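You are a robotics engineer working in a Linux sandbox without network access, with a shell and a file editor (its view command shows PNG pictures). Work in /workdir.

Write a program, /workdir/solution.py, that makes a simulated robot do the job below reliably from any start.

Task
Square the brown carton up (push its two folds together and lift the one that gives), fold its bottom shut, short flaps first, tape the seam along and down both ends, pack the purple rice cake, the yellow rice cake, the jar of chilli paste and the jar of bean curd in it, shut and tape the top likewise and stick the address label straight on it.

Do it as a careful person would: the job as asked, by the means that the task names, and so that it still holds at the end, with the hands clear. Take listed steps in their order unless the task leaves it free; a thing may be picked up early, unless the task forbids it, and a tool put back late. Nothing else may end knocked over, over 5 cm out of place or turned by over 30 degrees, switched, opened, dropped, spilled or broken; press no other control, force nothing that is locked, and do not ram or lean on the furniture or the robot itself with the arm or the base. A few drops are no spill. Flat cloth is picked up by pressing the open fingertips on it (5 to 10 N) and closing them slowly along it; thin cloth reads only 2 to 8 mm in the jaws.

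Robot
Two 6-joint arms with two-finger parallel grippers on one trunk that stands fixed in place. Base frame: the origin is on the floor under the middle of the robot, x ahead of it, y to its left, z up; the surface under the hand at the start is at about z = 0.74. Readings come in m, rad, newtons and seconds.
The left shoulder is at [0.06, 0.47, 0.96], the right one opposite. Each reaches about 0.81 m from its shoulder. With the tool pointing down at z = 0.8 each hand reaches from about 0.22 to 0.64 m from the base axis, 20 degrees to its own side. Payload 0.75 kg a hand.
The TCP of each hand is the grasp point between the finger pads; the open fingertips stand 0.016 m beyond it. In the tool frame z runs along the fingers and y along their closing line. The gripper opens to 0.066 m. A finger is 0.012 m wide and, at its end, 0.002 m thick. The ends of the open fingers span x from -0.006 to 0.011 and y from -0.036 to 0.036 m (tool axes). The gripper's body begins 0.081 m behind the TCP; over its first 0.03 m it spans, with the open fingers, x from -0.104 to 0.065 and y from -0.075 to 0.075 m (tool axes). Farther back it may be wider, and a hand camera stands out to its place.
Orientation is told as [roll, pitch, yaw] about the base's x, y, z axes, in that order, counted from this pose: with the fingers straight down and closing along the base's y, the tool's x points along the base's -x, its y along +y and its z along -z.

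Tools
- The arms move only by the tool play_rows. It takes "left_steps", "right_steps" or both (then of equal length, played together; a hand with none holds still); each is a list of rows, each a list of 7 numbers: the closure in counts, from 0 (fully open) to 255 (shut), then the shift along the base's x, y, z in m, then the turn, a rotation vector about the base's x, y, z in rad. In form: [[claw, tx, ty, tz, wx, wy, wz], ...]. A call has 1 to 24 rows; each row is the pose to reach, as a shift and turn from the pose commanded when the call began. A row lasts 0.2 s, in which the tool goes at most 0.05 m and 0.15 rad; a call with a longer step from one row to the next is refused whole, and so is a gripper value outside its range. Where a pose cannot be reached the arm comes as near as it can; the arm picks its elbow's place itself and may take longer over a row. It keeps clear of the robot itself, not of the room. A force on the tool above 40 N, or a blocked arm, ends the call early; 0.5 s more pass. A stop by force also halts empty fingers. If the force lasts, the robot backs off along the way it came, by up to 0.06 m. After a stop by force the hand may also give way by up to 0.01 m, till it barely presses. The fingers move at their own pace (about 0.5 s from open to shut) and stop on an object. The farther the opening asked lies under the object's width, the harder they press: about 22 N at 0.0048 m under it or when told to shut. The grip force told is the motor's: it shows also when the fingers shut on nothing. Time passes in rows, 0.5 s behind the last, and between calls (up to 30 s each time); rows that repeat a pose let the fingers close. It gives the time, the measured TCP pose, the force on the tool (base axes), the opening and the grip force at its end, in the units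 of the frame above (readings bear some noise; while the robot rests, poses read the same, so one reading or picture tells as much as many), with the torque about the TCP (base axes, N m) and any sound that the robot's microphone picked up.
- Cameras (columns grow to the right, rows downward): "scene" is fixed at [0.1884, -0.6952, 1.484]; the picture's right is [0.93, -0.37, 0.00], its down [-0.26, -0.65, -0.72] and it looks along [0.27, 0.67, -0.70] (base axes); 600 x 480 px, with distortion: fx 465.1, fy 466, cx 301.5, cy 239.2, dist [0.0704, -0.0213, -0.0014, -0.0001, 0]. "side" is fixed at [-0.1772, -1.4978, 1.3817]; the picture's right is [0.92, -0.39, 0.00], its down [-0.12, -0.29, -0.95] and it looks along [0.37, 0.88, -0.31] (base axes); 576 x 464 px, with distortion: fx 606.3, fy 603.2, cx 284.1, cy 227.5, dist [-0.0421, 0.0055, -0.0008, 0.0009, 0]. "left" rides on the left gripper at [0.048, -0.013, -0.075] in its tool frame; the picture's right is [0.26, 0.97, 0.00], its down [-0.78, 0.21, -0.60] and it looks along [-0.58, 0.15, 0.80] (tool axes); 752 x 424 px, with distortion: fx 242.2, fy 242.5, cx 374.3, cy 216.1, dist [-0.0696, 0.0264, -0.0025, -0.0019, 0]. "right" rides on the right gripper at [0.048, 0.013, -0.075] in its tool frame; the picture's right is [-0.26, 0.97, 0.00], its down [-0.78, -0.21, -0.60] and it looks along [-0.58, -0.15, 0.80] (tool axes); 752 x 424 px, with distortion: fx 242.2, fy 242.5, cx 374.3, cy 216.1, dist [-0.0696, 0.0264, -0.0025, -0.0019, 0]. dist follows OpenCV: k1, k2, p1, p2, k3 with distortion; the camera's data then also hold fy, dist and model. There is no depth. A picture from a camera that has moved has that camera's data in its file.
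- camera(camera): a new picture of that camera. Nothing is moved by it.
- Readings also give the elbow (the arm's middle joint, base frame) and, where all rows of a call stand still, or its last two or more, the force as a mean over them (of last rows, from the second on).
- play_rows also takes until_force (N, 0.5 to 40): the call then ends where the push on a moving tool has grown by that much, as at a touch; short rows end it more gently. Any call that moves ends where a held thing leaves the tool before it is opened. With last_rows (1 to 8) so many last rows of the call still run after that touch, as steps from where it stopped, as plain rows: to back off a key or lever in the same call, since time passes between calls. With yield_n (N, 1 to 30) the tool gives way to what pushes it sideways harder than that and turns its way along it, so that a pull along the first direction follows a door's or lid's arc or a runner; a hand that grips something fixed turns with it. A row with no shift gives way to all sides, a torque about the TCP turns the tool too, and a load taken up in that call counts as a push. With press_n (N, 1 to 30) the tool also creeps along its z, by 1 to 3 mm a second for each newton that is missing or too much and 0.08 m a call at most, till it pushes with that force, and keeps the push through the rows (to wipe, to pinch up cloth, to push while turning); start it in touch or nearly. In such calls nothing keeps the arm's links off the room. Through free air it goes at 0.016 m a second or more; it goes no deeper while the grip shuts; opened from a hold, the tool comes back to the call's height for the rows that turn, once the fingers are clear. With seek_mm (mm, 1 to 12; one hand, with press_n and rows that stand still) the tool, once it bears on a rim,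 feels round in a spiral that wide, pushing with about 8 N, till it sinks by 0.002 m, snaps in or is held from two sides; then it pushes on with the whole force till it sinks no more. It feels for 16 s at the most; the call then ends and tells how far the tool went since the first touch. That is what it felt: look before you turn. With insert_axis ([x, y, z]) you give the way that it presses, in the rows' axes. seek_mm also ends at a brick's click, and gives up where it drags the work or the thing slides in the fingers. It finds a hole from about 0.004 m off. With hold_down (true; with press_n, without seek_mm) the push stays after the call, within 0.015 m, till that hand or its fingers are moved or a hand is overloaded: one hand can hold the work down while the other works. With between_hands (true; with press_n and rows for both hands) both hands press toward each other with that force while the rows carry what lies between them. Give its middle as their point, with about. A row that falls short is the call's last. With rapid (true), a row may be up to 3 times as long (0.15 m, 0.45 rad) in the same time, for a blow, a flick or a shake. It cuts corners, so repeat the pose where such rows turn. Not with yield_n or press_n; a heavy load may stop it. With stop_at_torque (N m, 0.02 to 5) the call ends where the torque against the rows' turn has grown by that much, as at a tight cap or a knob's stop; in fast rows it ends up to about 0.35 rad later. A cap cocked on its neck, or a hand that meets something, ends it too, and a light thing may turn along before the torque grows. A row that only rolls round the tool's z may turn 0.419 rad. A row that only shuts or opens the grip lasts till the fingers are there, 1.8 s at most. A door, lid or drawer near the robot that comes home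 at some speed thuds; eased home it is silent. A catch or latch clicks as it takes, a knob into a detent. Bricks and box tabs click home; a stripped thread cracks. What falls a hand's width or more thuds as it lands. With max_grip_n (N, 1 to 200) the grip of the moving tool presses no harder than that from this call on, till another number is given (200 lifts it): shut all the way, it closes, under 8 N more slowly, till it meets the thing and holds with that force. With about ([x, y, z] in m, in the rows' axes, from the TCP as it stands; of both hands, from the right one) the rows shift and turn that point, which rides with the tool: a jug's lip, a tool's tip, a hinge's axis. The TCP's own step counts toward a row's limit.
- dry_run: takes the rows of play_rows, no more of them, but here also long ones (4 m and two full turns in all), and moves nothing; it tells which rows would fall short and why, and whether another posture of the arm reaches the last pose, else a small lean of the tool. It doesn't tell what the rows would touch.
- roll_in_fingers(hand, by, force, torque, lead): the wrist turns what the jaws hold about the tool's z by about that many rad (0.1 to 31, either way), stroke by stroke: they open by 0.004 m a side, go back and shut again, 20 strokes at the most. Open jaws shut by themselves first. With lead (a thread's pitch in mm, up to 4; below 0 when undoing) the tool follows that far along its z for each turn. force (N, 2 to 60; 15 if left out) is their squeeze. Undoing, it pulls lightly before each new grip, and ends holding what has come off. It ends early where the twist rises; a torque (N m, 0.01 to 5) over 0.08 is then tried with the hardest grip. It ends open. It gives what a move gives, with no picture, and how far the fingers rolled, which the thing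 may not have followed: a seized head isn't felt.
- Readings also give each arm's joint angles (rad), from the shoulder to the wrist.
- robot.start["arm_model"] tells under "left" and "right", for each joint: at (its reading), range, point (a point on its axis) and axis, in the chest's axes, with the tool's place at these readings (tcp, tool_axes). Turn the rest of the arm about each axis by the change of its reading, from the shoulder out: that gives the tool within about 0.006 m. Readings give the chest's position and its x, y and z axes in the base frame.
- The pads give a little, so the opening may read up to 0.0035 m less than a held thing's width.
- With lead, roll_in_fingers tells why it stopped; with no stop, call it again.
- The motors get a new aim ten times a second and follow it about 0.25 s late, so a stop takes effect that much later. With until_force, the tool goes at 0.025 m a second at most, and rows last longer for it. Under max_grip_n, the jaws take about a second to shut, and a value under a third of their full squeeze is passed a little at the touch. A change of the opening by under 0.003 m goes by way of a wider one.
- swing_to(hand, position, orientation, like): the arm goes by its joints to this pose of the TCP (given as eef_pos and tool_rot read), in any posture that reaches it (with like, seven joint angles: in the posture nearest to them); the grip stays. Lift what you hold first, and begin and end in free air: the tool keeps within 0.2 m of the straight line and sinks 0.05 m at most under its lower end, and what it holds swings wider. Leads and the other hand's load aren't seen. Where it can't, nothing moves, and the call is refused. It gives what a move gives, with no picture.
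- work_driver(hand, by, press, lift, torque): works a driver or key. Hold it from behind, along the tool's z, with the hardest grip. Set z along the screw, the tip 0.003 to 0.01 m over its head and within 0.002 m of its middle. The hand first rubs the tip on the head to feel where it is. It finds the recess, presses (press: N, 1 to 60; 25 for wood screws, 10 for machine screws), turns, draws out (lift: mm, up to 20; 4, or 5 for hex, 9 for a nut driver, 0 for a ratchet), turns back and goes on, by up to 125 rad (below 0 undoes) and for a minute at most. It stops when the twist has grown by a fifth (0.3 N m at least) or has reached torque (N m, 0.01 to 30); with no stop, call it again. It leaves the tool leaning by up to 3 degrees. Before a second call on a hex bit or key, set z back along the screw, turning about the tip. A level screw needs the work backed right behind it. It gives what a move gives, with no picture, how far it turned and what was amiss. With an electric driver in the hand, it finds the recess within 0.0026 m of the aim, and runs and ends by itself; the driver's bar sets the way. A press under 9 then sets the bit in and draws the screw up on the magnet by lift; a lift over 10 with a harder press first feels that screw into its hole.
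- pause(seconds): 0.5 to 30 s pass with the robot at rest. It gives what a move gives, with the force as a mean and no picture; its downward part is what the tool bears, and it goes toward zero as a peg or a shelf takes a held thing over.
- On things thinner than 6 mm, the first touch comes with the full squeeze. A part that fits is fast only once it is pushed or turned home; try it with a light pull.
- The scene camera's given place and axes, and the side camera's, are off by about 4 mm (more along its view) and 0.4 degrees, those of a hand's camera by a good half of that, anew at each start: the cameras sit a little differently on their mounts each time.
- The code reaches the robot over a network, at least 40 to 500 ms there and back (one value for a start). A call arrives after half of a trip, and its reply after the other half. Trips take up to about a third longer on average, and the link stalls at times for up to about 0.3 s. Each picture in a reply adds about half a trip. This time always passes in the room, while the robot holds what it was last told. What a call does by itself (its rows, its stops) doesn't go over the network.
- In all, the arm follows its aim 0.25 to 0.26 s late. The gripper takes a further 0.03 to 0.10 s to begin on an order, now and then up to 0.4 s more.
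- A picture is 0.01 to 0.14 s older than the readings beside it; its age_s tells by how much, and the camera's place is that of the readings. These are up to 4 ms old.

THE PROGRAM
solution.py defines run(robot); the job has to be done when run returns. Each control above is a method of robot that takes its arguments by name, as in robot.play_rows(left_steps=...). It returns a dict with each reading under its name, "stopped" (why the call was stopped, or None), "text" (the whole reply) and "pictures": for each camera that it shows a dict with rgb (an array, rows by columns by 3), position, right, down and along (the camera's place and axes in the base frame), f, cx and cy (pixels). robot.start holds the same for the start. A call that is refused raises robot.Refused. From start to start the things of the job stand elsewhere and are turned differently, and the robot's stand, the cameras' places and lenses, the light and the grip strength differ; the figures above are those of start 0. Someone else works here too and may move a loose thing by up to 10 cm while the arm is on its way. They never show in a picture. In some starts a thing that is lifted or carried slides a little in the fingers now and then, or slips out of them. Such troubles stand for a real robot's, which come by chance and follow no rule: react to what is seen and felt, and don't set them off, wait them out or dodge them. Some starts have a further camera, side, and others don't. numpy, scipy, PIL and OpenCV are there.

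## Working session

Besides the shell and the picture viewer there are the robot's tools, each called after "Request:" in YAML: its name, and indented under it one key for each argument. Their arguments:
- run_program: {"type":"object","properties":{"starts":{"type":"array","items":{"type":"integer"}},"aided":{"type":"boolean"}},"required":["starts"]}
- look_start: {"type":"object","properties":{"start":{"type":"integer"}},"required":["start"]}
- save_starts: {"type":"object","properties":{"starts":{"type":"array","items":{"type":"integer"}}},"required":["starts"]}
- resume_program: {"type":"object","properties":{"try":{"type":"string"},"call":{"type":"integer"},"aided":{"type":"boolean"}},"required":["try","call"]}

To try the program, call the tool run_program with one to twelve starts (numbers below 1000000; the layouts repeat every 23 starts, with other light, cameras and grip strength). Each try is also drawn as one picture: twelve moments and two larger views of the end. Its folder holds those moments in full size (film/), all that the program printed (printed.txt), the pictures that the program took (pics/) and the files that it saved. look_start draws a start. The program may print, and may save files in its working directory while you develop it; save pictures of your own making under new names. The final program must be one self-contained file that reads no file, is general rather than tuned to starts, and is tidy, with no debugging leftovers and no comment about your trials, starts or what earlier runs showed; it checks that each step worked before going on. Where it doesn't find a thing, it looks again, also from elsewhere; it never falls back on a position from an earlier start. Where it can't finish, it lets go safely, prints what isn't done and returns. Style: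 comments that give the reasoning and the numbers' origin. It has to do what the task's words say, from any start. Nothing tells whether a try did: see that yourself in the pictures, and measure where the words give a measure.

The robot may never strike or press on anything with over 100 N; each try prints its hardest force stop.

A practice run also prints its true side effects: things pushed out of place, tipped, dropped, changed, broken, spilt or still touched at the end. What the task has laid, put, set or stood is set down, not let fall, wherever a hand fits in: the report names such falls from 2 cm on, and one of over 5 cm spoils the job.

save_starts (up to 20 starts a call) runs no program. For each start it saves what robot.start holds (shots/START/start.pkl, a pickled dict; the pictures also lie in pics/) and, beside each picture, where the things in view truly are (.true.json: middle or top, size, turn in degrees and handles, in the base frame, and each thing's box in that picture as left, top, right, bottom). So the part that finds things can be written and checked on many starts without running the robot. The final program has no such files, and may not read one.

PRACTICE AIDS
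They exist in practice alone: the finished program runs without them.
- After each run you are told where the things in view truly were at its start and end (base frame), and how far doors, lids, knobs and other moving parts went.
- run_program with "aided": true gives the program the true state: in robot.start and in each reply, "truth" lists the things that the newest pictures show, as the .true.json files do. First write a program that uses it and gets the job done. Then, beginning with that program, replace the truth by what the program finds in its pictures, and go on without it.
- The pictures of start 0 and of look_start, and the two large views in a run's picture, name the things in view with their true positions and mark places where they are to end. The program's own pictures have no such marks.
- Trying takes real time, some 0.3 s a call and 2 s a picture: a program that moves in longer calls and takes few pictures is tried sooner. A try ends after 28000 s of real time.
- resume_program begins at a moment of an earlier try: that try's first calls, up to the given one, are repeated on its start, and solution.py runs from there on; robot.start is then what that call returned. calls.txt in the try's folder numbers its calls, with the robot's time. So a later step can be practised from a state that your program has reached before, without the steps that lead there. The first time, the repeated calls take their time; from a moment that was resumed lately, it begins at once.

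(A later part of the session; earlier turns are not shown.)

```bash
cd /workdir && cat src/square.py
```

```text
from goods import *

# ---------------------------------------------------------------- squaring the carton up


def see_flat(w):
    if not w.find(w.flat, w.stand_back(w.flat.place.centre * vec(0, 1, 1) + X * max(w.flat.place.centre[0], 0.36)), 0.2):
        raise Failed("the flat carton is not to be seen")


def slide_flat(w):
    """Slide the flat carton to its place under both hands' fingertips, which grip better than the table."""
    goal, gun = w.plan.flat, gun_shape(w.gun.place)

    def room_for_hands(place):
        return min(w.room.room_for(arm, [arm.eased(way)], [w.flat.name]) for arm, way in beside_the_folds(w, place).items())

    for _ in range(4):
        start = w.flat.place
        if start.near(goal, 0.012, 4) and room_for_hands(start) > min(room_for_hands(goal) - 0.005, 0.006):
            return
        v = np.clip(0.43 - (start.centre[0] + goal.centre[0]) / 2, -0.09, 0.09)

        def fingers(place, height=0.0, force=0.0):
            return {arm: Way(place.at(-apart * arm.side, v, 0.011 + height), frame(lean(unit(place.v + place.u * arm.side), 20), -place.v),
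                             FINGERTIP, -Z * force, 0.03) for arm in w.arms}

        for apart in (0.165, 0.14, 0.115):
            if all(w.room.room_for(arm, [arm.eased(way)], [w.flat.name]) > 0.012 for arm, way in fingers(start).items()):
                break
        # Sideways first or last, whichever keeps farther from the gun.
        corner = max((start.toward(goal, 0.5), Place(start.centre[0], *goal.values[1:]), Place(*start.values[:1], goal.centre[1], start.yaw)),
                     key=lambda place: min(separation(flat_shape(place.toward(end, t)), gun) for end in (start, goal) for t in (0, 0.5, 0.9)))
        w.travel(fingers(start, 0.06))
        w.go(fingers(start, 0.01))
        sunk = w.bear(fingers(start, 0.004, 6), 0.02)
        w.move([{arm: way.moved(-Z * (sunk[arm] + 0.002)) for arm, way in fingers(place, 0.004, 6).items()} for place in (corner, goal)],
               step=0.012, swing=0.03)
        w.go({arm: Way(arm.point(FINGERTIP) + Z * 0.05, arm.goal.R, FINGERTIP) for arm in w.arms})
        w.note(w.flat, goal)
        see_flat(w)
    if not w.flat.place.near(goal, 0.015, 5):
        raise Failed("the flat carton would not slide to its place")


def at_the_foot(w, heel, angle, force=0.0):
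    """The left fingertips as a stop for the left wall's foot; the hand leans away as the wall rises."""
    u, tilt = w.tube[0].u, np.interp(angle, [36, 80], [6, 50])
    return Way(heel + u * 0.012 * (1 - cos_sin(tilt)[0]), frame(lean(u, tilt), -u), HEEL, u * force, 0.03)


def part_the_layers(w, rise):
    """Squeeze the two folds and lift the right one, which gives.

    The layers part only if a fingertip's corner bears on the crease itself, `rise` above the table."""
    left, right = w.arms
    for _ in range(3):
        planned = w.flat.place
        w.travel(beside_the_folds(w, planned, 0.1))
        if w.find(w.flat, w.look(*w.arms), 0.2) and w.flat.place.near(planned, 0.015, 4):
            break
        slide_flat(w)
    flat = w.flat.place
    u, ready = flat.u, beside_the_folds(w, flat)
    axes = {arm: way.R for arm, way in ready.items()}
    w.go(beside_the_folds(w, flat, 0.01), within=0.003)
    w.bear({arm: way.moved(push=-Z * 9) for arm, way in ready.items()}, 0.014)
    near, far = left.point(TOE) + u * 0.013, right.point(TOE) - u * 0.013 + Z * rise
    w.move({left: Way(near, axes[left], TOE, -Z * 4), right: Way(far, axes[right], TOE)}, step=0.005)
    w.go({right: right.goal}, within=0.0012)

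    def squeeze(force, lift):
        return {left: Way(near, axes[left], TOE, u * force - Z * 4),
                right: Way(far + Z * lift - u * lift ** 2 / 0.45, axes[right], TOE, -u * force)}

    # The hands follow their push until the folds stop them.
    for _ in range(5):
        w.move(squeeze(7, 0), step=0.004, hold=1)
        closed = (left.point(TOE) - near) @ u, (right.point(TOE) - far) @ u
        near, far = near + u * closed[0], far + u * closed[1]
        span = np.linalg.norm(right.point(TOE) - left.point(TOE))
        if closed[0] - closed[1] < 0.004 and span < FLAT[0] + 0.01 and right.force @ u > 4 or span < FLAT[0] - 0.03:
            break
    for force, lift in ((9, 0.02), (14, 0.035), (19, 0.045), (14, 0.06)):
        w.move(squeeze(force, lift), step=0.01)
    # With the fold 0.06 m up, a carton that has opened is 0.007 m shorter than one that only tilts.
    if not 0.003 < span - np.linalg.norm(right.point(TOE) - left.point(TOE)) < 0.02:
        w.move([squeeze(7, 0.02), squeeze(0, 0)], step=0.01)
        raise Failed("the carton's layers did not part")
    w.tube = Place(*(far - u * (WIDTH + LENGTH / 2))[:2], flat.yaw), 22


def fold_at(place, angle):
    """The upper right fold of the carton on its side."""
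    c, s = cos_sin(angle)
    return place.at(LENGTH / 2 + WIDTH * c, 0, WIDTH * s + BOARD)


def in_the_crease(place, angle, force=0.0):
    """The corners of the right fingertips in the groove of the upper right fold."""
    c, s = cos_sin(angle)
    u = place.u
    return Way(fold_at(place, angle) - Z * 0.002, frame(lean(-u, 15), u), TOE, ((Z * c - u * s) * 0.5 - (u * c + Z * s)) * force, 0.03)


def astride_the_fold(place, angle, force=0.0, down=0.0, above=0.007):
    """The open right hand with one finger behind the right wall, to push it, and the other over the top."""
    u, tilt = place.u, np.interp(angle, [90, 135], [25, 3])
    inside = np.interp(angle, [65, 90], [0.073, 0.06])
    return Way(fold_at(place, angle) - u * inside + Z * above, frame(lean(-u, tilt), -place.v), vec(0, FULL_OPENING / 2, 0.016),
               (Z * cos_sin(angle)[0] * 0.5 - u) * force - Z * down, FULL_OPENING)


def take_hold(w):
    """Put the hands to a carton that stands part of the way open."""
    (place, angle), (left, right) = w.tube, w.arms

    def beside(out, up):
        return {left: at_the_foot(w, place.at(-LENGTH / 2 - 0.01 - out, 0, up), angle),
                right: astride_the_fold(place, angle).moved(place.u * out + Z * up)}

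    w.travel(beside(0.02, 0.07))
    w.go(beside(0.018, 0.008), within=0.003)
    w.bear({left: beside(0.015, 0)[left].moved(push=-Z * 9)}, 0.025)
    w.move({left: left.goal.moved(place.u * 0.015, push=-Z * 3), right: astride_the_fold(place, angle, 2)}, step=0.005)


def raise_the_walls(w, right_hand, last):
    """Swing the right fold up about the crease below it, while the left fingers keep the carton from leaving.

    They also push the carton along, so that the left hand has room to lean back."""
    (start, first), (left, right) = w.tube, w.arms
    u = start.u
    heel = left.point(HEEL) + Z * 0.0025 - at_the_foot(w, np.zeros(3), first).at
    slide = max((w.plan.squared.centre - start.centre) @ u, 0.005)
    for count, angle in enumerate(np.linspace(min(first + 6, last), last, 8)):
        slid = slide * min(count / 3, 1)
        w.tube = start.moved(u=slid), angle
        if not w.move({left: at_the_foot(w, heel + u * slid, angle, 4), right: right_hand(*w.tube, np.interp(angle, [28, 45], [5, 3]))}, step=0.01):
            raise Failed("the carton jammed as it was raised")


def leave_the_foot(w):
    u, clear = w.tube[0].u, w.left.goal.moved(push=Z * 0)
    w.go({w.left: [clear.moved(Z * 0.015 - u * 0.01), clear.moved(Z * 0.08 - u * 0.05),
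                   Way(clear.at + Z * 0.17 - u * 0.19, frame(lean(u, 40), -u), HEEL)]})


def open_up(w):
    """Raise the walls once and let them back: they stay far enough open for a better hold."""
    raise_the_walls(w, in_the_crease, 80)
    w.robot.pause(seconds=2)
    place = w.tube[0]
    w.move({w.right: [in_the_crease(place, angle, 1) for angle in (70, 60, 50, 40, 32)]}, step=0.015)
    w.go({w.right: w.right.goal.moved(place.u * 0.025 + Z * 0.04, push=Z * 0)})
    leave_the_foot(w)
    w.tube = place, 32


def overbend(w):
    """Push the walls on to where their creases stop, at 135 degrees: held there, they spring back to square.

    The right hand presses on the top, so that friction holds the carton when the left hand has to leave."""
    right = w.right
    raise_the_walls(w, astride_the_fold, 90)
    place = w.tube[0].moved(u=-right.behind() @ w.tube[0].u)

    def on_the_top(angle, down=0.0, drive=0.0):
        return astride_the_fold(place, angle, drive, down, height)

    height = 0.0
    height = -w.bear({right: on_the_top(92, 10, 1.5)}, 0.03)[right] - 0.002
    w.move({right: on_the_top(93, 13, 2)})
    leave_the_foot(w)
    w.move({right: [on_the_top(*stage) for stage in ((100, 13, 1.5), (110, 11, 1), (120, 9, 1), (128, 7, 1), (133, 7, 0.5))]}, step=0.01)
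    w.bear({right: on_the_top(134, 8)}, 0.03)
    w.robot.pause(seconds=8)
    place = place.moved(u=-right.behind() @ place.u)
    w.move({right: [on_the_top(angle, 4) for angle in (125, 115, 105, 95, 89)]}, step=0.01)
    w.go({right: on_the_top(89).moved(Z * 0.045 + place.u * 0.015)})
    w.tube = place, 90


def see_tube(w, views=None):
    """Measure the place and the walls' angle of the carton on its side."""
    place, angle = w.tube
    w.room.put("carton", tube_shape(place, angle))
    views = views or w.stand_back(place.at(z=0.1))
    fit = w.fit_carton(views, lambda x, y, yaw, angle: tube_shape(Place(x, y, yaw), angle),
                       [(*place.values, guess) for guess in (angle, 55, 20)], (0.02, 0.02, 5, 10))
    w.tube = Place(*fit.values[:3]), fit.values[3]
    return w.tube


def square_up(w):
    rises = itertools.cycle((0.0035, 0.002, 0.005, 0.003))
    for _ in range(7):
        if w.tube and see_tube(w)[1] > 78:
            return
        if w.tube and w.tube[1] > 10:
            take_hold(w)
            overbend(w)
            continue
        if w.tube:
            w.note(w.flat, w.tube[0].moved(u=WIDTH / 2))
            w.room.drop("carton")
            w.tube = None
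        slide_flat(w)
        try:
            part_the_layers(w, next(rises))
        except Failed:
            w.withdraw()
            see_flat(w)
            continue
        w.note(w.flat, None)
        open_up(w)
    raise Failed("the carton does not stay square")


def push_tube_away(w):
    """Push the carton on its side away from the arms' plate, with both hands' fingertips at the edge of its upper flap."""
    start = w.tube[0]
    end = Place(w.plan.squared.centre[0], start.centre[1], -90)

    def behind(place, back=0.0, up=0.0):
        return {arm: Way(place.at(-arm.side * 0.08, -FLAT[1] / 2 - 0.004 - back, WIDTH - 0.01 + up),
                         frame(lean(place.u * arm.side, 15), -place.v), FINGERTIP, gap=0.0) for arm in w.arms}

    w.travel(behind(start, 0.015, 0.05))
    w.go([behind(start, 0.015), behind(start), behind(start.toward(end, 0.5)), behind(end), behind(end, 0.015), behind(end, 0.015, 0.05)], step=0.008)
    w.tube = end, w.tube[1]
    see_tube(w)


def stand_on_its_top(w):
    """Lift the carton by both short bottom flaps; it swings down and is set on its top flaps."""
    end, grip = w.plan.standing, -0.119

    def pinch(place, v, height, turned=0.0, gap=None, back=0.0):
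        """The left wrist can follow less than half of the carton's turn."""
        return {arm: Way(place.at(-arm.side * LENGTH / 2, v, height) - R[:, 2] * back, R, gap=gap)
                for arm, part in zip(w.arms, (0.44, 1)) for R in [turn(place.u, -turned * part) @ frame(lean(place.v, 48), -place.v)]}

    for _ in range(3):
        # The hands' cameras stand out 0.095 m behind the pinch and have to stay in front of the arms' plate;
        # so the fingers also come in high.
        if min(way.p[0] for way in pinch(w.tube[0], grip, 0).values()) < SLAB[:, 0].max() + 0.1:
            push_tube_away(w)
        place, angle = w.tube
        start = place.moved(u=0.1 / np.tan(np.radians(angle)))
        w.travel(pinch(start, -0.14, 0.2, 0, 0.05, 0.04))
        w.go([pinch(start, grip, 0.126, back=0.045), pinch(start, grip, 0.126), pinch(start, grip, 0.095)], within=0.002)
        # The right hand turns the carton; the left grip is so light that its flap turns between the pads.
        w.move(pinch(start, grip, 0.095, gap=0.0), hold=5, max_grip_n=2)
        w.grip(w.right, 0.0, max_grip_n=15)
        # The turn keeps just behind what the rise allows, so the far end skims the table.
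        w.move([pinch(start.toward(end, t), grip * (1 - t), height, turned) for t, height, turned in
                ((0.1, 0.15, 10), (0.3, 0.22, 28), (0.6, 0.27, 52), (0.85, 0.29, 70), (1, 0.29, 84))], step=0.02)
        w.grip(w.right, 0.0, max_grip_n=2)
        standing = HEIGHT / 2 + FLAP + 0.0055 - grip
        w.move(pinch(end, 0, standing, 84), step=0.01)
        w.move(pinch(end, 0, standing, 84, 0.03), hold=2, max_grip_n=200)
        w.go(pinch(end, 0, standing, 70, back=0.05))
        w.carton = Carton(end, UPSIDE_DOWN)
        w.expect()
        views = w.stand_back(w.carton.at())
        try:
            w.see_carton(views)
            return
        except Failed:
            see_tube(w, views)
    raise Failed("the carton could not be stood on its top")
```

```bash
cd /workdir && cat src/fold.py && cat src/pack.py
```

```text
from square import *

# ---------------------------------------------------------------- folding flaps
# A crease springs back: held for some seconds at an angle, a flap comes to rest at 0.8 of it less 24 degrees.
# The long flaps pass only over short ones that lie level, so those are bent far into the carton.


def on_flap(carton, inward, angle, radius, R, point, force=0.0, gap=None, aside=0.0):
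    """A tool point on the outside of the short flap that folds along `inward`."""
    c, s = cos_sin(angle)
    outside = Z * s - inward * c
    hinge = carton.at(0, aside, -0.005) - inward * LENGTH / 2
    return Way(hinge + (inward * s + Z * c) * radius + outside * 0.003, R, point, -outside * force, gap)


def on_short_flap(carton, inward, angle, force=0.0, flipped=False):
    """Fingertips that follow a short flap down into the carton, bearing first with one corner, then the other."""
    side = 1 if flipped else -1
    corners = (0.008, -0.006) if flipped else (-0.006, 0.008)
    return on_flap(carton, inward, angle, 0.06, frame(lean(inward, np.interp(angle, [60, 150], [32, 3])), inward * side),
                   vec(np.interp(angle, [60, 120], corners), 0, 0.016), force, 0.01)


# The fingertips' way with a long flap: (inward from the wall, above the rim, push inward, push down).
LONG_FLAP_WAY = ((0, 0.066, 2, 0), (0.018, 0.064, 4, 1), (0.033, 0.058, 4, 1.5), (0.047, 0.048, 3, 2.5),
                 (0.058, 0.033, 2, 3.5), (0.064, 0.017, 1, 4), (0.066, 0, 0, 6))


def on_long_flap(carton, arm, inside, height, across=0.0, down=0.0):
    """Open fingers, well apart along the flap so that the carton does not turn.

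    Each hand has that side up, and leans so far, as keeps its wrist's joints away from their ends."""
    inward = -carton.place.v * arm.side
    leans, corner = ((44, 35), HEEL) if arm.side > 0 else ((34, 28), TOE)
    return Way(carton.at(-0.035, 0, height + 0.002) + inward * (inside - WIDTH / 2 - 0.002),
               frame(lean(inward, np.interp(inside, [0.02, 0.06], leans)), Z * arm.side), corner, inward * across - Z * down, 0.06)


def fold_long_flaps(w, *arms):
    """These hands fold the long flaps on their sides and keep them down."""
    carton = w.carton
    outside = {arm: min(0.062 * cos_sin(carton.long[int(arm is w.left)])[1], 0) - 0.022 for arm in arms}
    w.travel({arm: on_long_flap(carton, arm, outside[arm] - 0.01, 0.085) for arm in arms})
    w.go({arm: on_long_flap(carton, arm, outside[arm], 0.062) for arm in arms}, within=0.003)
    for stages in (LONG_FLAP_WAY[:2], LONG_FLAP_WAY[2:3], LONG_FLAP_WAY[3:4], LONG_FLAP_WAY[4:]):
        went = w.move({arm: [on_long_flap(carton, arm, *stage) for stage in stages] for arm in arms}, step=0.011)
        if not went or max(np.linalg.norm(arm.behind()) for arm in arms) > 0.024:
            raise Failed("a long flap jams on a short one")


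def leave_long_flaps(w):
    w.robot.pause(seconds=7)
    w.go({arm: [on_long_flap(w.carton, arm, *stage[:2]) for stage in LONG_FLAP_WAY[-2:1:-1]]
          + [on_long_flap(w.carton, arm, -0.03, 0.08)] for arm in w.arms})
    w.expect(short=(90, 90), long=(50, 50))


def drag_by_flap(w, goal, distance=0.015, degrees=5):
    """Bring the open carton this near to its place, by the long flap on its right."""
    carton, right = w.carton, w.right

    def pinch(place, up=0.0, gap=None):
        along = -lean(-place.v, carton.long[0])
        return Way(place.at(0.03, -WIDTH / 2, carton.rim) + along * (FLAP - 0.022 + up), frame(-along, place.u), gap=gap)

    for _ in range(3):
        start, end = carton.place, goal.moved(yaw=-right.twist)
        if start.near(goal, distance, degrees):
            return
        w.travel({right: pinch(start, 0.06, 0.04)})
        w.go({right: pinch(start)}, within=0.002)
        w.grip(right, 0.0)
        w.move({right: [pinch(start.toward(end, t)) for t in np.linspace(0, 1, 9)]}, step=0.02)
        w.grip(right, 0.04)
        w.go({right: pinch(end, 0.06)})
        w.expect(place=goal)
        w.see_carton()
        # The flap lines up with the pads, so the carton shows by how much the hand is turned from its readings.
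        right.twist = np.clip(right.twist + carton.place.yaw - goal.yaw, -7, 7)
    if not carton.place.near(goal, distance + 0.01, degrees + 3):
        raise Failed("the carton could not be brought to its place")


def spread_long_flaps(w):
    """Bend the long flaps outward, so that a hand's rail passes between them and the short flaps cannot catch on them.

    The hands push from within as each other's mirror image, the left with its fingers well apart;
    otherwise the light carton would turn or go out of square."""
    carton = w.carton
    drag_by_flap(w, w.plan.packing)
    u, v = carton.place.u, carton.place.v

    def inside(angle, force=0.0, up=0.0):
        """Without an angle each hand stands just within its flap."""
        return {arm: Way(carton.at(-0.04, arm.side * (WIDTH / 2 - 0.006), up - BOARD) + (Z * c + out * s) * 0.068,
                         frame(lean(unit(u / 2 - out), 9), turn(Z, roll) @ -out), FINGERTIP, (out * c - Z * s) * force, gap)
                for arm, roll, gap, flap in zip(w.arms, (0, -30), (0.06, 0.0), carton.long[::-1])
                for out, (c, s) in [(v * arm.side, cos_sin(-10 - max(flap, -10) if angle is None else angle))]}

    w.travel(inside(None, 0, 0.055))
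    w.go(inside(None, 0, 0.04), within=0.003)
    w.move([inside(None, 0, 0.008)] + [inside(angle, 2) for angle in (10, 25, 40, 60)], step=0.01, hold=10)
    w.go([inside(30, 0, 0.02), inside(30, 0, 0.05)])
    w.expect(long=(-25, -25))
    w.see_carton()


def bend_short_flaps(w):
    """Both hands bend the short flaps far into the empty carton. Returns whether they got there."""
    carton = w.carton

    def short_flaps(angle, force=0.0):
        return {arm: on_short_flap(carton, carton.place.u * arm.side, angle, force, flipped=True) for arm in w.arms}

    first = min(*carton.short, 0) - 20
    w.travel({arm: way.moved(Z * 0.06 - carton.place.u * arm.side * 0.02, gap=0.01) for arm, way in short_flaps(first - 5).items()})
    w.go(short_flaps(first), within=0.003)
    for angles in ((-10, 10, 30), (40, 50, 60, 70), (80, 90, 100, 110, 120), (130, 140), (150, 157)):
        w.go([short_flaps(angle, 3) for angle in angles], step=0.02)
        bent = max(np.linalg.norm(arm.behind()) for arm in w.arms) < 0.014
        if not bent:
            break
    w.robot.pause(seconds=7 if bent else 0.5)
    w.move([short_flaps(angle) for angle in range(angles[-1], min(angles[-1] - 1, 59), -10)], step=0.02)
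    w.go({arm: arm.goal.moved(Z * 0.08) for arm in w.arms})
    return bent


def fold_bottom(w):
    for _ in range(4):
        w.see_carton()
        if max(w.carton.long) > -12:
            spread_long_flaps(w)
        drag_by_flap(w, w.plan.standing, 0.025, 10)
        if bend_short_flaps(w):
            break
    else:
        raise Failed("the short flaps do not go down")
    w.expect(short=(90, 90))
    w.see_carton()
    drag_by_flap(w, w.plan.taping)
    fold_long_flaps(w, *w.arms)
    leave_long_flaps(w)


def fold_top(w):
    """The goods leave room to overbend only the near short flap; the right hand holds the far one down.

    It stands astride the right long flap, so its outer finger also keeps the carton from sliding."""
    carton, (left, right) = w.carton, w.arms
    w.see_carton()
    u = carton.place.u
    astride = turn(u, 20) @ frame(lean(-u, 40), -Z)

    def short_flaps(angle, force=0.0):
        """On its way down the outer finger keeps 0.015 m from the wall, and the hand's body outside the long flap's end."""
        finger = vec(np.interp(angle, [30, 70], [-0.006, 0.008]), -FULL_OPENING / 2, 0.016)
        radius = min(0.062, inside / cos_sin(max(angle, 1))[1])
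        return {left: on_short_flap(carton, u, angle, force),
                right: on_flap(carton, -u, angle, radius, astride, finger, force * 0.062 / radius,
                               FULL_OPENING, np.interp(angle, [40, 90], [-0.062, -0.041]))}

    inside = 0.044
    w.travel({arm: way.moved(Z * 0.04, gap=way.gap) for arm, way in short_flaps(-20).items()})
    w.go(short_flaps(-20), within=0.003)
    w.move([short_flaps(angle, 2) for angle in range(0, 41, 10)], step=0.02)
    for inside in (0.044, 0.034, 0.026):
        w.go([short_flaps(angle, 3) for angle in range(50, 101, 10)], step=0.02)
        if right.behind()[2] > -0.016:
            break
        w.go([short_flaps(angle, 2) for angle in (70, 45)], step=0.02)
    else:
        raise Failed("the far short flap does not go down")
    w.move({right: right.goal.moved(carton.place.v * 0.011)}, step=0.005)
    # The cakes stop the near flap at about 146 degrees.
    w.move({left: [on_short_flap(carton, u, angle, 3) for angle in range(105, 156, 10)]}, step=0.02)
    w.robot.pause(seconds=10)
    w.move({left: [on_short_flap(carton, u, angle) for angle in range(135, 59, -15)]}, step=0.02)
    w.expect(short=(90, 90))
    fold_long_flaps(w, left)
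    leaving = right.goal.moved(push=Z * 0)
    w.go({right: [leaving.moved(carton.place.axes @ offset) for offset in (vec(0.02, -0.02, 0.02), vec(0.07, -0.04, 0.06))]})
    w.expect(long=(carton.long[0], 90))
    fold_long_flaps(w, right)
    leave_long_flaps(w)


def turn_over(w):
    """Clamp the carton between the open left fingers, which roll it over, and the right fingertips as a pivot."""
    carton, (left, right) = w.carton, w.arms
    start, end = carton.place, w.plan.packing
    # The clamp sits at the carton's centre of weight, this far from its bottom.
    depth = 0.085

    def clamp(t, force=9.0, out=0.0, up=0.0):
        c, s = cos_sin(180 * t)
        place = start.toward(end, t)
        # Half-way, with the left hand level, the carton is swung to where that wrist is not stretched.
        v = place.moved(yaw=(-10 - place.yaw) * s).v
        at = place.at(z=np.interp(t, [0, 1], [UPSIDE_DOWN - depth, depth]) + up)
        half = WIDTH / 2 + 0.002 + out
        return {left: Way(at + v * (half + 0.007 * abs(cos_sin(42 * c)[1])), turn(v, -20 - 180 * t) @ frame(lean(-v, 90 - 42 * c), Z),
                          (0.002, 0, 0.016), -v * force, FULL_OPENING),
                right: Way(at - v * half, frame(lean(turn(Z, 20) @ v, 60), Z), (0.008, 0, 0.016), v * force, 0.0)}

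    w.travel(clamp(0, 0, 0.04, 0.1))
    w.go(clamp(0, 0, 0.015), within=0.002)
    w.move(clamp(0), step=0.005)
    w.move([clamp(t, up=0.03 + 0.065 * abs(cos_sin(180 * t)[1]) ** 0.5) for t in (0, 0.05, *np.arange(1, 11) / 10)], step=0.015)
    w.move(clamp(1, up=-0.002), step=0.008)
    w.go([clamp(1, 0, 0.02), clamp(1, 0, 0.04, 0.04)])
    w.expect(place=end, rim=UPRIGHT, short=(0, 0), long=(0, 0))
    w.see_carton()
    drag_by_flap(w, end)
from fold import *

# ---------------------------------------------------------------- packing


def put_in(w, thing, side):
    """Cakes lie side by side at the near end, jars stand at the far end; `side` is -1 or 1."""
    left, place = w.left, w.carton.place
    u, pitch = place.u, packing_pitch(thing)
    # The hand turns or rolls a little, which keeps its rail in the middle of the opening.
    if is_jar(thing):
        R, at, slant = turn(u, side * 7) @ turn(Z, side * 20) @ frame(lean(u, pitch), -u), place.at(0.068, side * 0.031, 0.049), 0.025
    else:
        R, at, slant = turn(u, side * 13) @ frame(lean(u, pitch), -u), place.at(-0.03, side * 0.029, 0.033), 0
    over = Way(place.at(-0.02, 0, 0.245), frame(lean(u, 26), -u))
    entry, low = Way(at - u * slant + Z * 0.12, R), Way(at - u * slant * 0.4 + Z * 0.04, R)
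    w.travel({left: over}, pace=0.7)
    w.go({left: entry}, within=0.003)
    w.move({left: [low, Way(at, R)]}, step=0.01)
    if left.behind()[2] < -0.02:
        w.go({left: [entry, over]}, step=0.02)
        raise Failed("the %s does not go down into the carton" % thing.name)
    left.empty()
    w.grip(left, 0.062)
    thing.place = Place(*at[:2], place.yaw)
    w.move({left: [low, entry, over]}, step=0.02)


def pack(w):
    carton = w.carton

    def packed(thing):
        return np.all(np.abs(carton.place.local(thing.place.centre)[:2]) < (LENGTH / 2, WIDTH / 2))

    if max(carton.long) > -15:
        spread_long_flaps(w)
    w.rest(w.right)
    for thing, side in zip(w.goods, (-1, 1, -1, 1)):
        if not packed(thing):
            pitch = packing_pitch(thing)
            if best_grasp(w, w.room, thing, thing.place, (pitch,))[1] < 0.004:
                move_aside(w, thing)
            pick(w, thing, (pitch,))
            put_in(w, thing, side)
        w.room.drop(thing.name)
    views = w.stand_back(carton.at())
    w.see_carton(views)
    for thing in w.goods:
        if not thing.search(views, w.alike(thing), 0.06) and w.find(thing, views) and not packed(thing):
            raise Failed("the %s lies outside the carton" % thing.name)
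```

```bash
cd /workdir && cat src/tape.py && cat src/label.py
```

```text
from pack import *

# ---------------------------------------------------------------- taping

# The fingers take the gun's handle here, leaning toward the roller; once lifted it droops between the
# pads until the handle's end rests against the hand.
GRIP_ON_GUN, PICK_LEANS, HELD_LEAN = vec(-0.05, HANDLE[1], 0), (34, 42), 54


def way_up_from(w, place):
    """Way points from the grasp on the lying gun upward, 0.02 m apart.

    The hand leans further as it rises, which keeps its wrist bent and the drooping gun level.
    The forearm cannot quite make half a turn, so the hand may have to stand a little askew."""
    first = np.interp(place.centre[0], [0.43, 0.52], PICK_LEANS)
    for askew in (0, 3, -3, 6, -6, 9, -9, 12, -12, 15, -15):
        ways = [Way(place.at(GRIP_ON_GUN[0] + 4 * up ** 2, GRIP_ON_GUN[1], GUN_HEIGHT + up),
                    turn(Z, askew) @ place.axes @ frame(lean(X, first + 200 * up), X)) for up in np.arange(6) * 0.02]
        try:
            if np.abs(np.diff([w.right.posture(way, 0.13) for way in ways], axis=0)).max() < 0.5:
                return ways
        except Failed:
            continue
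    raise Failed("the gun lies out of reach")


def hanging(w):
    """The gun with its nose down in front of the shoulder: on the way through here it never lies on its back."""
    return {w.right: Way(*w.right.fk(np.radians([5, 15, 65, 35, 75, -35]))[:2])}


def take_gun(w):
    gun, right = w.gun, w.right
    for _ in range(6):
        planned = gun.place
        ways = way_up_from(w, planned)
        w.travel({right: ways[4].moved(gap=0.06)})
        if not w.find(gun, [w.view("right", right)], 0.15, right):
            w.find_again(gun, right)
        if not gun.place.near(planned, 0.015, 6):
            continue
        w.go({right: way_up_from(w, gun.place)[2].moved(Z * 0.01)}, within=0.002)
        if not w.find(gun, [w.view("right", right)], 0.03, right):
            continue
        ways = way_up_from(w, gun.place)
        w.go({right: ways[2]}, within=0.002)
        if w.move({right: ways[1]}, step=0.01) and right.behind()[2] > -0.008 and w.move({right: ways[0]}, step=0.01):
            w.move({right: ways[0].moved(gap=0.0)}, hold=4, max_grip_n=10)
            if 0.017 < right.width < 0.027:
                # It goes back to where it was first taken from, as this hand's readings tell that.
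                w.plan.gun = w.plan.gun or gun.place
                in_hand = frame(lean(X, HELD_LEAN), X)
                points = np.vstack([part[::5] for part in GUN[1:]])
                right.carry(gun, 4.5, (vec(0.035, -0.01, 0) - GRIP_ON_GUN) @ in_hand, (points - GRIP_ON_GUN) @ in_hand)
                w.room.drop(gun.name)
                w.go({right: ways[1:4]}, step=0.012)
                w.grip(right, 0.0, max_grip_n=200)
                w.go({right: ways[4:]}, step=0.015)
                w.travel(hanging(w), pace=0.7)
                return
            w.grip(right, 0.06)
        w.go({right: ways[2:]})
    raise Failed("the gun could not be gripped")


def put_gun_back(w):
    """Its drooping nose meets the table first, which turns it level again."""
    right, ways = w.right, way_up_from(w, w.plan.gun)
    w.travel(hanging(w), pace=0.7)
    w.travel({right: ways[-1]}, pace=0.7)
    w.move({right: ways[::-1]}, step=0.01)
    right.empty()
    w.grip(right, 0.06)
    w.note(w.gun, w.plan.gun)
    w.go({right: ways[1:5]})


class Stroke:
    """The gun's way along the seam toward the robot, told as that of its roller.

    x counts from the carton's middle along the stroke, z from its top; `lean` is how far the handle leads."""

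    def __init__(self, carton):
        self.carton = carton
        self.in_hand = frame(lean(X, HELD_LEAN), X)
        self.roller = (ROLLER - GRIP_ON_GUN) @ self.in_hand

    def way(self, x, z, lean, push=0.0, down=0.0):
        c, s = cos_sin(lean)
        u = self.carton.place.u
        nose, blade = u * s - Z * c, Z * s + u * c
        # It is tipped sideways a little, so that the push keeps its handle against the hand.
        R, force = turn(u, 1.5) @ np.column_stack([nose, blade, np.cross(nose, blade)]) @ self.in_hand, -u * push - Z * down
        # The pads give, so the gun turns back under the push, by a radian for 18 N m.
        axle = self.in_hand[2]
        give = axle * (np.cross(self.roller, -force @ R) @ axle) / 18
        return Way(self.carton.at(-x, 0, z), R, rot(give) @ self.roller, force)

    def align(self, w, rolling=False):
        """Measure where the roller truly is against the carton; returns by how much it was off.

        While it rolls on the top, its height is known."""
        right, views, behind = w.right, w.look(w.left), (GREEN, LIGHT, CREAM)
        roller, axes, seam = right.point(right.goal.point), right.R @ self.in_hand.T, self.carton.place.axes
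        if rolling:
            roller[2] = self.carton.at(z=ROLLER_RADIUS + 0.001)[2]

        def gun(_, *error):
            return [roller + seam @ error[:3] + (points - ROLLER) @ (rot(seam @ error[3:]) @ axes).T for points in GUN[:4]]

        error = w.fit_on_carton(views, gun, (0.015, 0.02, 0.002 if rolling else 0.015) + (0.06,) * 3,
                                lambda parts, box: outlines_of(views, parts, (RED, ORANGE), box, behind=behind, slack=0.04), behind, views[1:])
        if error is None:
            raise Failed("the gun does not show")
        shift = error[:3] * (1, 1, not rolling)
        self.roller = self.roller + seam @ shift @ right.R
        self.in_hand = self.in_hand @ rot(-error[3] * seam[:, 0] @ right.R)
        return np.linalg.norm(shift * (0.5, 1, 1))


def gap_between_flaps(view, carton):
    """How far to the side the gap between the raised long flaps lies; 0 if it does not show.

    Their cut edges show the corrugation, so they are two lines of high contrast some 0.035 m apart."""
    best = (0.05, 0.0)
    for slant in np.linspace(-0.09, 0.09, 13):
        lines, _ = contrast_along(view, carton.place, carton.rim + FLAP * cos_sin(np.mean(carton.long))[0], 0.06, slant)
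        for width in range(24, 50):
            pairs = np.minimum(lines[:-width], lines[width:])
            best = max(best, (pairs.max(), (pairs.argmax() + width / 2) * 0.001 - 0.06))
    return best[1]


def draw_tape(w):
    """One strip up the far wall, along the seam and down the near wall, while the left hand holds the carton.

    The tape sticks where the roller bears with some 4 N; the joints' friction takes a part of each push."""
    carton, (left, right) = w.carton, w.arms
    stroke = Stroke(carton)
    way, u, v = stroke.way, carton.place.u, carton.place.v
    wall, top = LENGTH / 2 + BOARD / 2 + ROLLER_RADIUS, ROLLER_RADIUS + 0.002

    def on_both_flaps(aside, height):
        return Way(carton.at(-0.08, aside, height + 0.003), frame(lean(u, 42), -Z), HEEL, gap=FULL_OPENING)

    def behind_the_gun(aside, height):
        return Way(carton.at(0.02, aside, height + 0.003), frame(lean(unit(u * 0.6 - v), 38), Z), TOE, gap=FULL_OPENING)

    def holding(brace=0.0):
        """The left hand's push, with a part against that of the roller."""
        return u * brace - Z * 13

    def hold(way):
        """The last step goes down, so that the joints' friction adds to the push."""
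        w.bear({left: way.moved(push=-Z * 9)}, 0.025)
        w.move({left: left.goal.moved(-Z * 0.002, push=holding())})

    def lay_far_wall():
        """The gun leans far back, so that its plate clears the rim even where it gives in the fingers."""
        w.go({right: [way(-wall - 0.028, -0.01, -10), way(-wall - 0.022, -0.048, -24)]}, within=0.003)
        w.move({left: left.goal.moved(push=holding(4))})
        far = w.bear({right: way(-wall, -0.048, -24, 8)}, 0.045)[right] - wall
        for z in (-0.036, -0.025, -0.014, -0.003):
            w.move({right: way(far, z, -23, 8)}, step=0.006)
        w.move({right: way(far, 0.018, -20, 6)}, step=0.007)
        w.move({right: way(far, 0.04, -10), left: left.goal.moved(push=holding())}, step=0.01)

    def lay_top():
        """The gun stays upright over its roller, so that the push does not twist it in the fingers.

        The roller goes out to both edges from within, where it cannot catch on the rim."""
        for _ in range(3):
            w.go({right: way(-0.085, 0.035, 12)})
            level = top - w.bear({right: way(-0.085, top, 12, 0, 11)}, 0.03)[right]
            off = stroke.align(w, rolling=True)
            w.go({right: right.goal.moved(Z * 0.012, push=Z * 0)})
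            if off < 0.008:
                break
        w.go({right: way(-0.09, level + 0.01, 12)})
        w.move({right: [way(-0.09, level, 12, 0, 11), way(-0.128, level, 12, 0, 11), way(-0.128, level + 0.015, 12), way(-0.095, level + 0.01, 12)]}, step=0.008)
        w.move({right: [way(-0.095, level, 12, 0, 11), way(-0.065, level, 14, 1, 11)]}, step=0.008)
        w.go({left: [on_both_flaps(0, 0.03), on_both_flaps(0.15, 0.05)]})
        w.move({right: way(0.075, level, 18, 1, 11)}, step=0.01)
        w.travel({left: behind_the_gun(0.105, 0.05)})
        w.go({left: behind_the_gun(0.055, 0.02)})
        hold(behind_the_gun(0.055, 0))
        w.move({right: [way(0.124, level, 20, 1, 11), way(0.115, level + 0.018, 22)]}, step=0.008)

    def lay_near_wall():
        """The handle leads as far as the arms' plate allows, so that the roll clears the rim; tipping the
        gun back onto its blade cuts the tape. The left fingers hold in line with the push.

        Under the push the roller lies up to 0.025 m lower than it reads, so it first rolls up until it is surely past the rim."""
        steep = next((angle for angle in (64, 61, 58, 55) if w.room.room_for(right, [way(wall, -0.05, angle).moved(gap=0.022)], ["carton"]) > 0), 52)
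        w.go({right: way(0.085, top + 0.025, steep)})
        rim = -w.bear({right: way(0.085, top, steep, 0, 6)}, 0.035)[right]
        getattr(stroke, "probe", lambda w: 0)(w)  # dev
        w.move({right: [way(x, rim + z, steep) for x, z in ((0.085, top + 0.012), (wall + 0.022, top + 0.006), (wall + 0.022, -0.015))]}, step=0.012)
        w.go({left: [behind_the_gun(0.055, 0.02), behind_the_gun(0, 0.02)]})
        hold(behind_the_gun(0, 0))
        w.move({left: left.goal.moved(push=holding(-3))})
        near = wall - w.bear({right: way(wall, rim - 0.015, steep, -7)}, 0.045)[right]
        w.move({right: [way(near, rim + 0.02, steep, -7), way(near + 0.015, rim + 0.025, steep), way(near + 0.015, rim - 0.015, steep)]}, step=0.007)
        w.move({right: [way(near, rim + z, steep, -8) for z in (-0.015, -0.05)]}, step=0.006)
        w.move({right: way(near, rim - 0.048, 31, -7)}, step=0.01)
        w.move({right: [way(near + 0.015, rim - 0.045, 30), way(near + 0.025, 0.05, 30)]}, step=0.01)

    # A finger has to land on each flap; the carton then centres itself under them.
    w.travel({left: on_both_flaps(0, 0.09)})
    aside = gap_between_flaps(w.view("left", left), carton) if max(carton.long) < 70 else 0.0
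    w.go({left: on_both_flaps(aside, 0.062)}, within=0.002)
    w.move({left: on_both_flaps(aside, 0.03).moved(push=-Z * 5)}, step=0.01)
    hold(on_both_flaps(aside, 0))
    w.expect(long=(90, 90))
    w.travel({right: way(-wall - 0.03, 0.035, 8)}, pace=0.7)
    for _ in range(3):
        w.go({right: way(-wall - 0.03, 0.035, 8)}, within=0.003)
        if stroke.align(w) < 0.012:
            break
    lay_far_wall()
    lay_top()
    lay_near_wall()
    w.go({right: way(0.1, 0.1, 25).moved(-v * 0.15), left: behind_the_gun(0.055, 0.08)})


def bare_spots(w):
    """The places (u, z) on the seam and down both ends where the pictures show card instead of tape."""
    carton = w.carton
    u, v = carton.place.u, carton.place.v
    views = w.stand_back(carton.at())
    w.see_carton(views, long=(90, 52))
    if min(carton.long) < 70:
        raise Failed("the tape does not hold the flaps down")
    w.travel({w.left: w.gaze(w.left, carton.at(-LENGTH / 2), u - v * 0.6, 25, 0.17),
              w.right: w.gaze(w.right, carton.at(LENGTH / 2), v - u * 0.75, 30, 0.16)})
    views += w.look(*w.arms)[1:]
    views = [Fit(carton.shape, carton.values, (0.001, 0.001) + (0.3,) * 6,
                 outlines_of([view], carton.shape(*carton.values), (BROWN, ORANGE), gun_shape(w.gun.place))).corrected(view)
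             for view in views]
    spots = [(x, BOARD / 2, Z) for x in np.arange(-0.11, 0.111, 0.02)]
    spots += [(end * (LENGTH + BOARD) / 2, z, u * end) for end in (-1, 1) for z in (-0.012, -0.03, -0.046)]
    bare = []
    for x, z, normal in spots:
        # Tape is redder and less blue than the card on either side of it, where it does not glare.
        points, votes = vec(*[carton.at(x, y, z) for y in (-0.055, -0.045, 0.045, 0.055, -0.012, -0.007, 0.007, 0.012)]), 0.0
        for view in views:
            toward = view.position - points[-1]
            card = view.sample(view.shows(BROWN, ORANGE), points, False)
            if unit(toward) @ normal > 0.25 and card[:4].sum() >= 2 and card[4:].sum() >= 3:
                warmth = view.sample(view.shade, points) @ vec(1, -1)
                more = np.median(warmth[4:][card[4:]]) - np.median(warmth[:4][card[:4]])
                votes += (1.5 if more > 0.15 else -1 if abs(more) < 0.07 else 0) * (unit(toward) @ normal) / np.linalg.norm(toward)
        if votes < 0:
            bare.append((x, z))
    return bare


def tape_shut(w):
    w.see_carton(long=(52, 90))
    take_gun(w)
    draw_tape(w)
    put_gun_back(w)
    if bare_spots(w):
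        raise Failed("the tape leaves a part of the seam bare")
from tape import *

# ---------------------------------------------------------------- the label


def pinching(along, pitch):
    """The left fingers one above the other, pointing along a level direction and so many degrees down."""
    return frame(lean(along, 90 - pitch), -np.cross(Z, along))


def way_to_the_label(w):
    """Way points to the label's free end, and from there upward; and by how much the hand stands askew to it.

    Near the arms' plate the hand has to be steeper, and askew where the forearm would have to make a half turn."""
    place, best = w.feeder.place, (-np.inf,)
    for askew, pitch in itertools.product(range(0, 31, 5), range(20, 56, 5)):
        ways = [Way(place.at(0.018 - LABEL[0] / 2 - back, 0, FEEDER[2] + 0.001 + up),
                    pinching(turn(Z, askew) @ place.u, np.interp(up, [0.02, 0.14], [pitch, 21])), FINGERTIP, gap=0.03)
                for back, up in ((0.03, 0.05), (0.026, 0), (0, 0), (0.005, 0.02), (0.02, 0.05), (0.03, 0.1), (0.04, 0.16))]
        clear = w.room.room_for(w.left, ways, [w.feeder.name])
        if clear > -0.01:
            postures = np.array([w.left.posture(way) for way in ways])
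            if postures[:, 3].max() < 0 and np.abs(np.diff(postures, axis=0)).max() < 0.7:
                best = max(best, (min(clear, 0.012) - 0.0007 * askew - 0.0005 * abs(pitch - 30), askew, ways), key=lambda entry: entry[0])
    if len(best) == 1:
        raise Failed("the label is out of reach")
    _, askew, ways = best
    return ways[:3], [way.moved(gap=0.0) for way in ways[3:]], askew


def take_label(w):
    """Pinch the end that overhangs the feeder and peel the label up. Returns how far the hand is askew to it."""
    left, feeder = w.left, w.feeder
    for _ in range(4):
        planned = feeder.place
        w.travel({left: w.gaze(left, planned.at(z=FEEDER[2]), planned.u, 15, 0.13)})
        if not w.find(feeder, [w.view("left", left)], 0.05, left):
            w.find_again(feeder, left)
        elif feeder.place.near(planned, 0.035, 20):
            break
    (above, before, pinch), peel, askew = way_to_the_label(w)
    w.travel({left: above})
    w.go({left: before}, within=0.002)
    w.go({left: pinch}, within=0.002)
    w.grip(left, 0.0)
    w.move({left: peel}, step=0.009)
    return askew


def see_label(w, shape, spread, views):
    """Fit the label against the shut carton; None if it does not show."""
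    return w.fit_on_carton(views, shape, spread, lambda parts, _: outlines_of(views, parts, (LIGHT,), (), True, (BROWN, ORANGE, GREEN), 0.02))


def stick_label(w):
    """Lay the hanging label along the middle of the left long flap, far end first, and press it on."""
    carton, (left, right) = w.carton, w.arms
    askew = take_label(w)
    u, v, aside = carton.place.u, carton.place.v, 0.04
    twist, shift = np.eye(3), 0.0

    def holding(x, z, gap=None):
        """Higher up the hand is flatter, which keeps its last joint within range."""
        R = twist @ pinching(carton.place.u, np.interp(z, [0.04, 0.09], [30, 21]))
        return Way(carton.at(x, aside + shift, z + 0.001) + R @ FINGERTIP, R @ turn(Y, -askew), FINGERTIP, gap=gap)

    def hanging(place, du, dv, dz, yaw, roll, *droops):
        """The label bends at its thirds; beyond the fingers it droops from their 21 degrees to about 46."""
        axes = place.axes @ turn(Z, yaw) @ turn(X, roll)
        spine = np.cumsum([np.zeros(3)] + [lean(X, 90 - pitch) * LABEL[0] / 3 for pitch in vec(21, 40, 46) + (0, *droops)], axis=0)
        return [place.at(du - 0.027, aside + dv, carton.rim + dz + 0.0925) + np.vstack([spine + Y * side * LABEL[1] / 2 for side in (-1, 1)]) @ axes.T]

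    def lying(place, du, dv, yaw):
        return [place.moved(du, aside + dv, yaw).box(LABEL, z=carton.rim + BOARD / 2)]

    def pressing(x, z, force=0.0, y=0.0):
        return Way(carton.at(x, aside + y, z + 0.001), frame(lean(v, 15), -v), HEEL, -Z * force, 0.03)

    def press(x):
        w.go({right: [pressing(x, 0.03), pressing(x, 0.01)]})
        w.move({right: pressing(x, 0, 8)}, step=0.005, hold=2)

    w.travel({left: holding(-0.023, 0.11)}, pace=0.6)
    w.go({left: holding(-0.023, 0.09)}, within=0.002)
    seen = False
    for toward in (0.8, 0.5, 0.8):
        w.travel({right: w.gaze(right, carton.at(0.01, 0.02, 0.03), v - u * toward, 20, 0.13)})
        error = see_label(w, hanging, (0.008, 0.01, 0.008, 6, 4, 8, 8), w.look(right))
        if error is not None:
            seen, shift, twist = True, shift - error[1], turn(u, -error[4]) @ turn(Z, -error[3]) @ twist
            w.go({left: holding(-0.023, 0.09)}, within=0.002)
            if abs(error[1]) < 0.003 and abs(error[3]) < 2:
                break
    if not seen:
        raise Failed("the label is not in the fingers")
    w.travel({right: pressing(0.04, 0.09, y=-0.04)})
    w.go({left: [holding(x, z) for x, z in ((-0.025, 0.069), (-0.033, 0.056), (-0.042, 0.04), (-0.048, 0.018))]}, step=0.006)
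    press(0.035)
    w.grip(left, 0.015)
    w.move({left: holding(-0.085, 0.025)}, step=0.006)
    w.go({left: holding(-0.12, 0.09)})
    for x in (0, -0.03):
        w.go({right: right.goal.moved(Z * 0.02, push=Z * 0)})
        press(x)
    w.go({right: [pressing(-0.03, 0.03), pressing(-0.03, 0.09, y=-0.03)]})
    laid = see_label(w, lying, (0.02, 0.01, 8), w.stand_back(carton.at()))
    w.rest(left, right)
    if laid is None:
        raise Failed("the label does not show on the carton")
```

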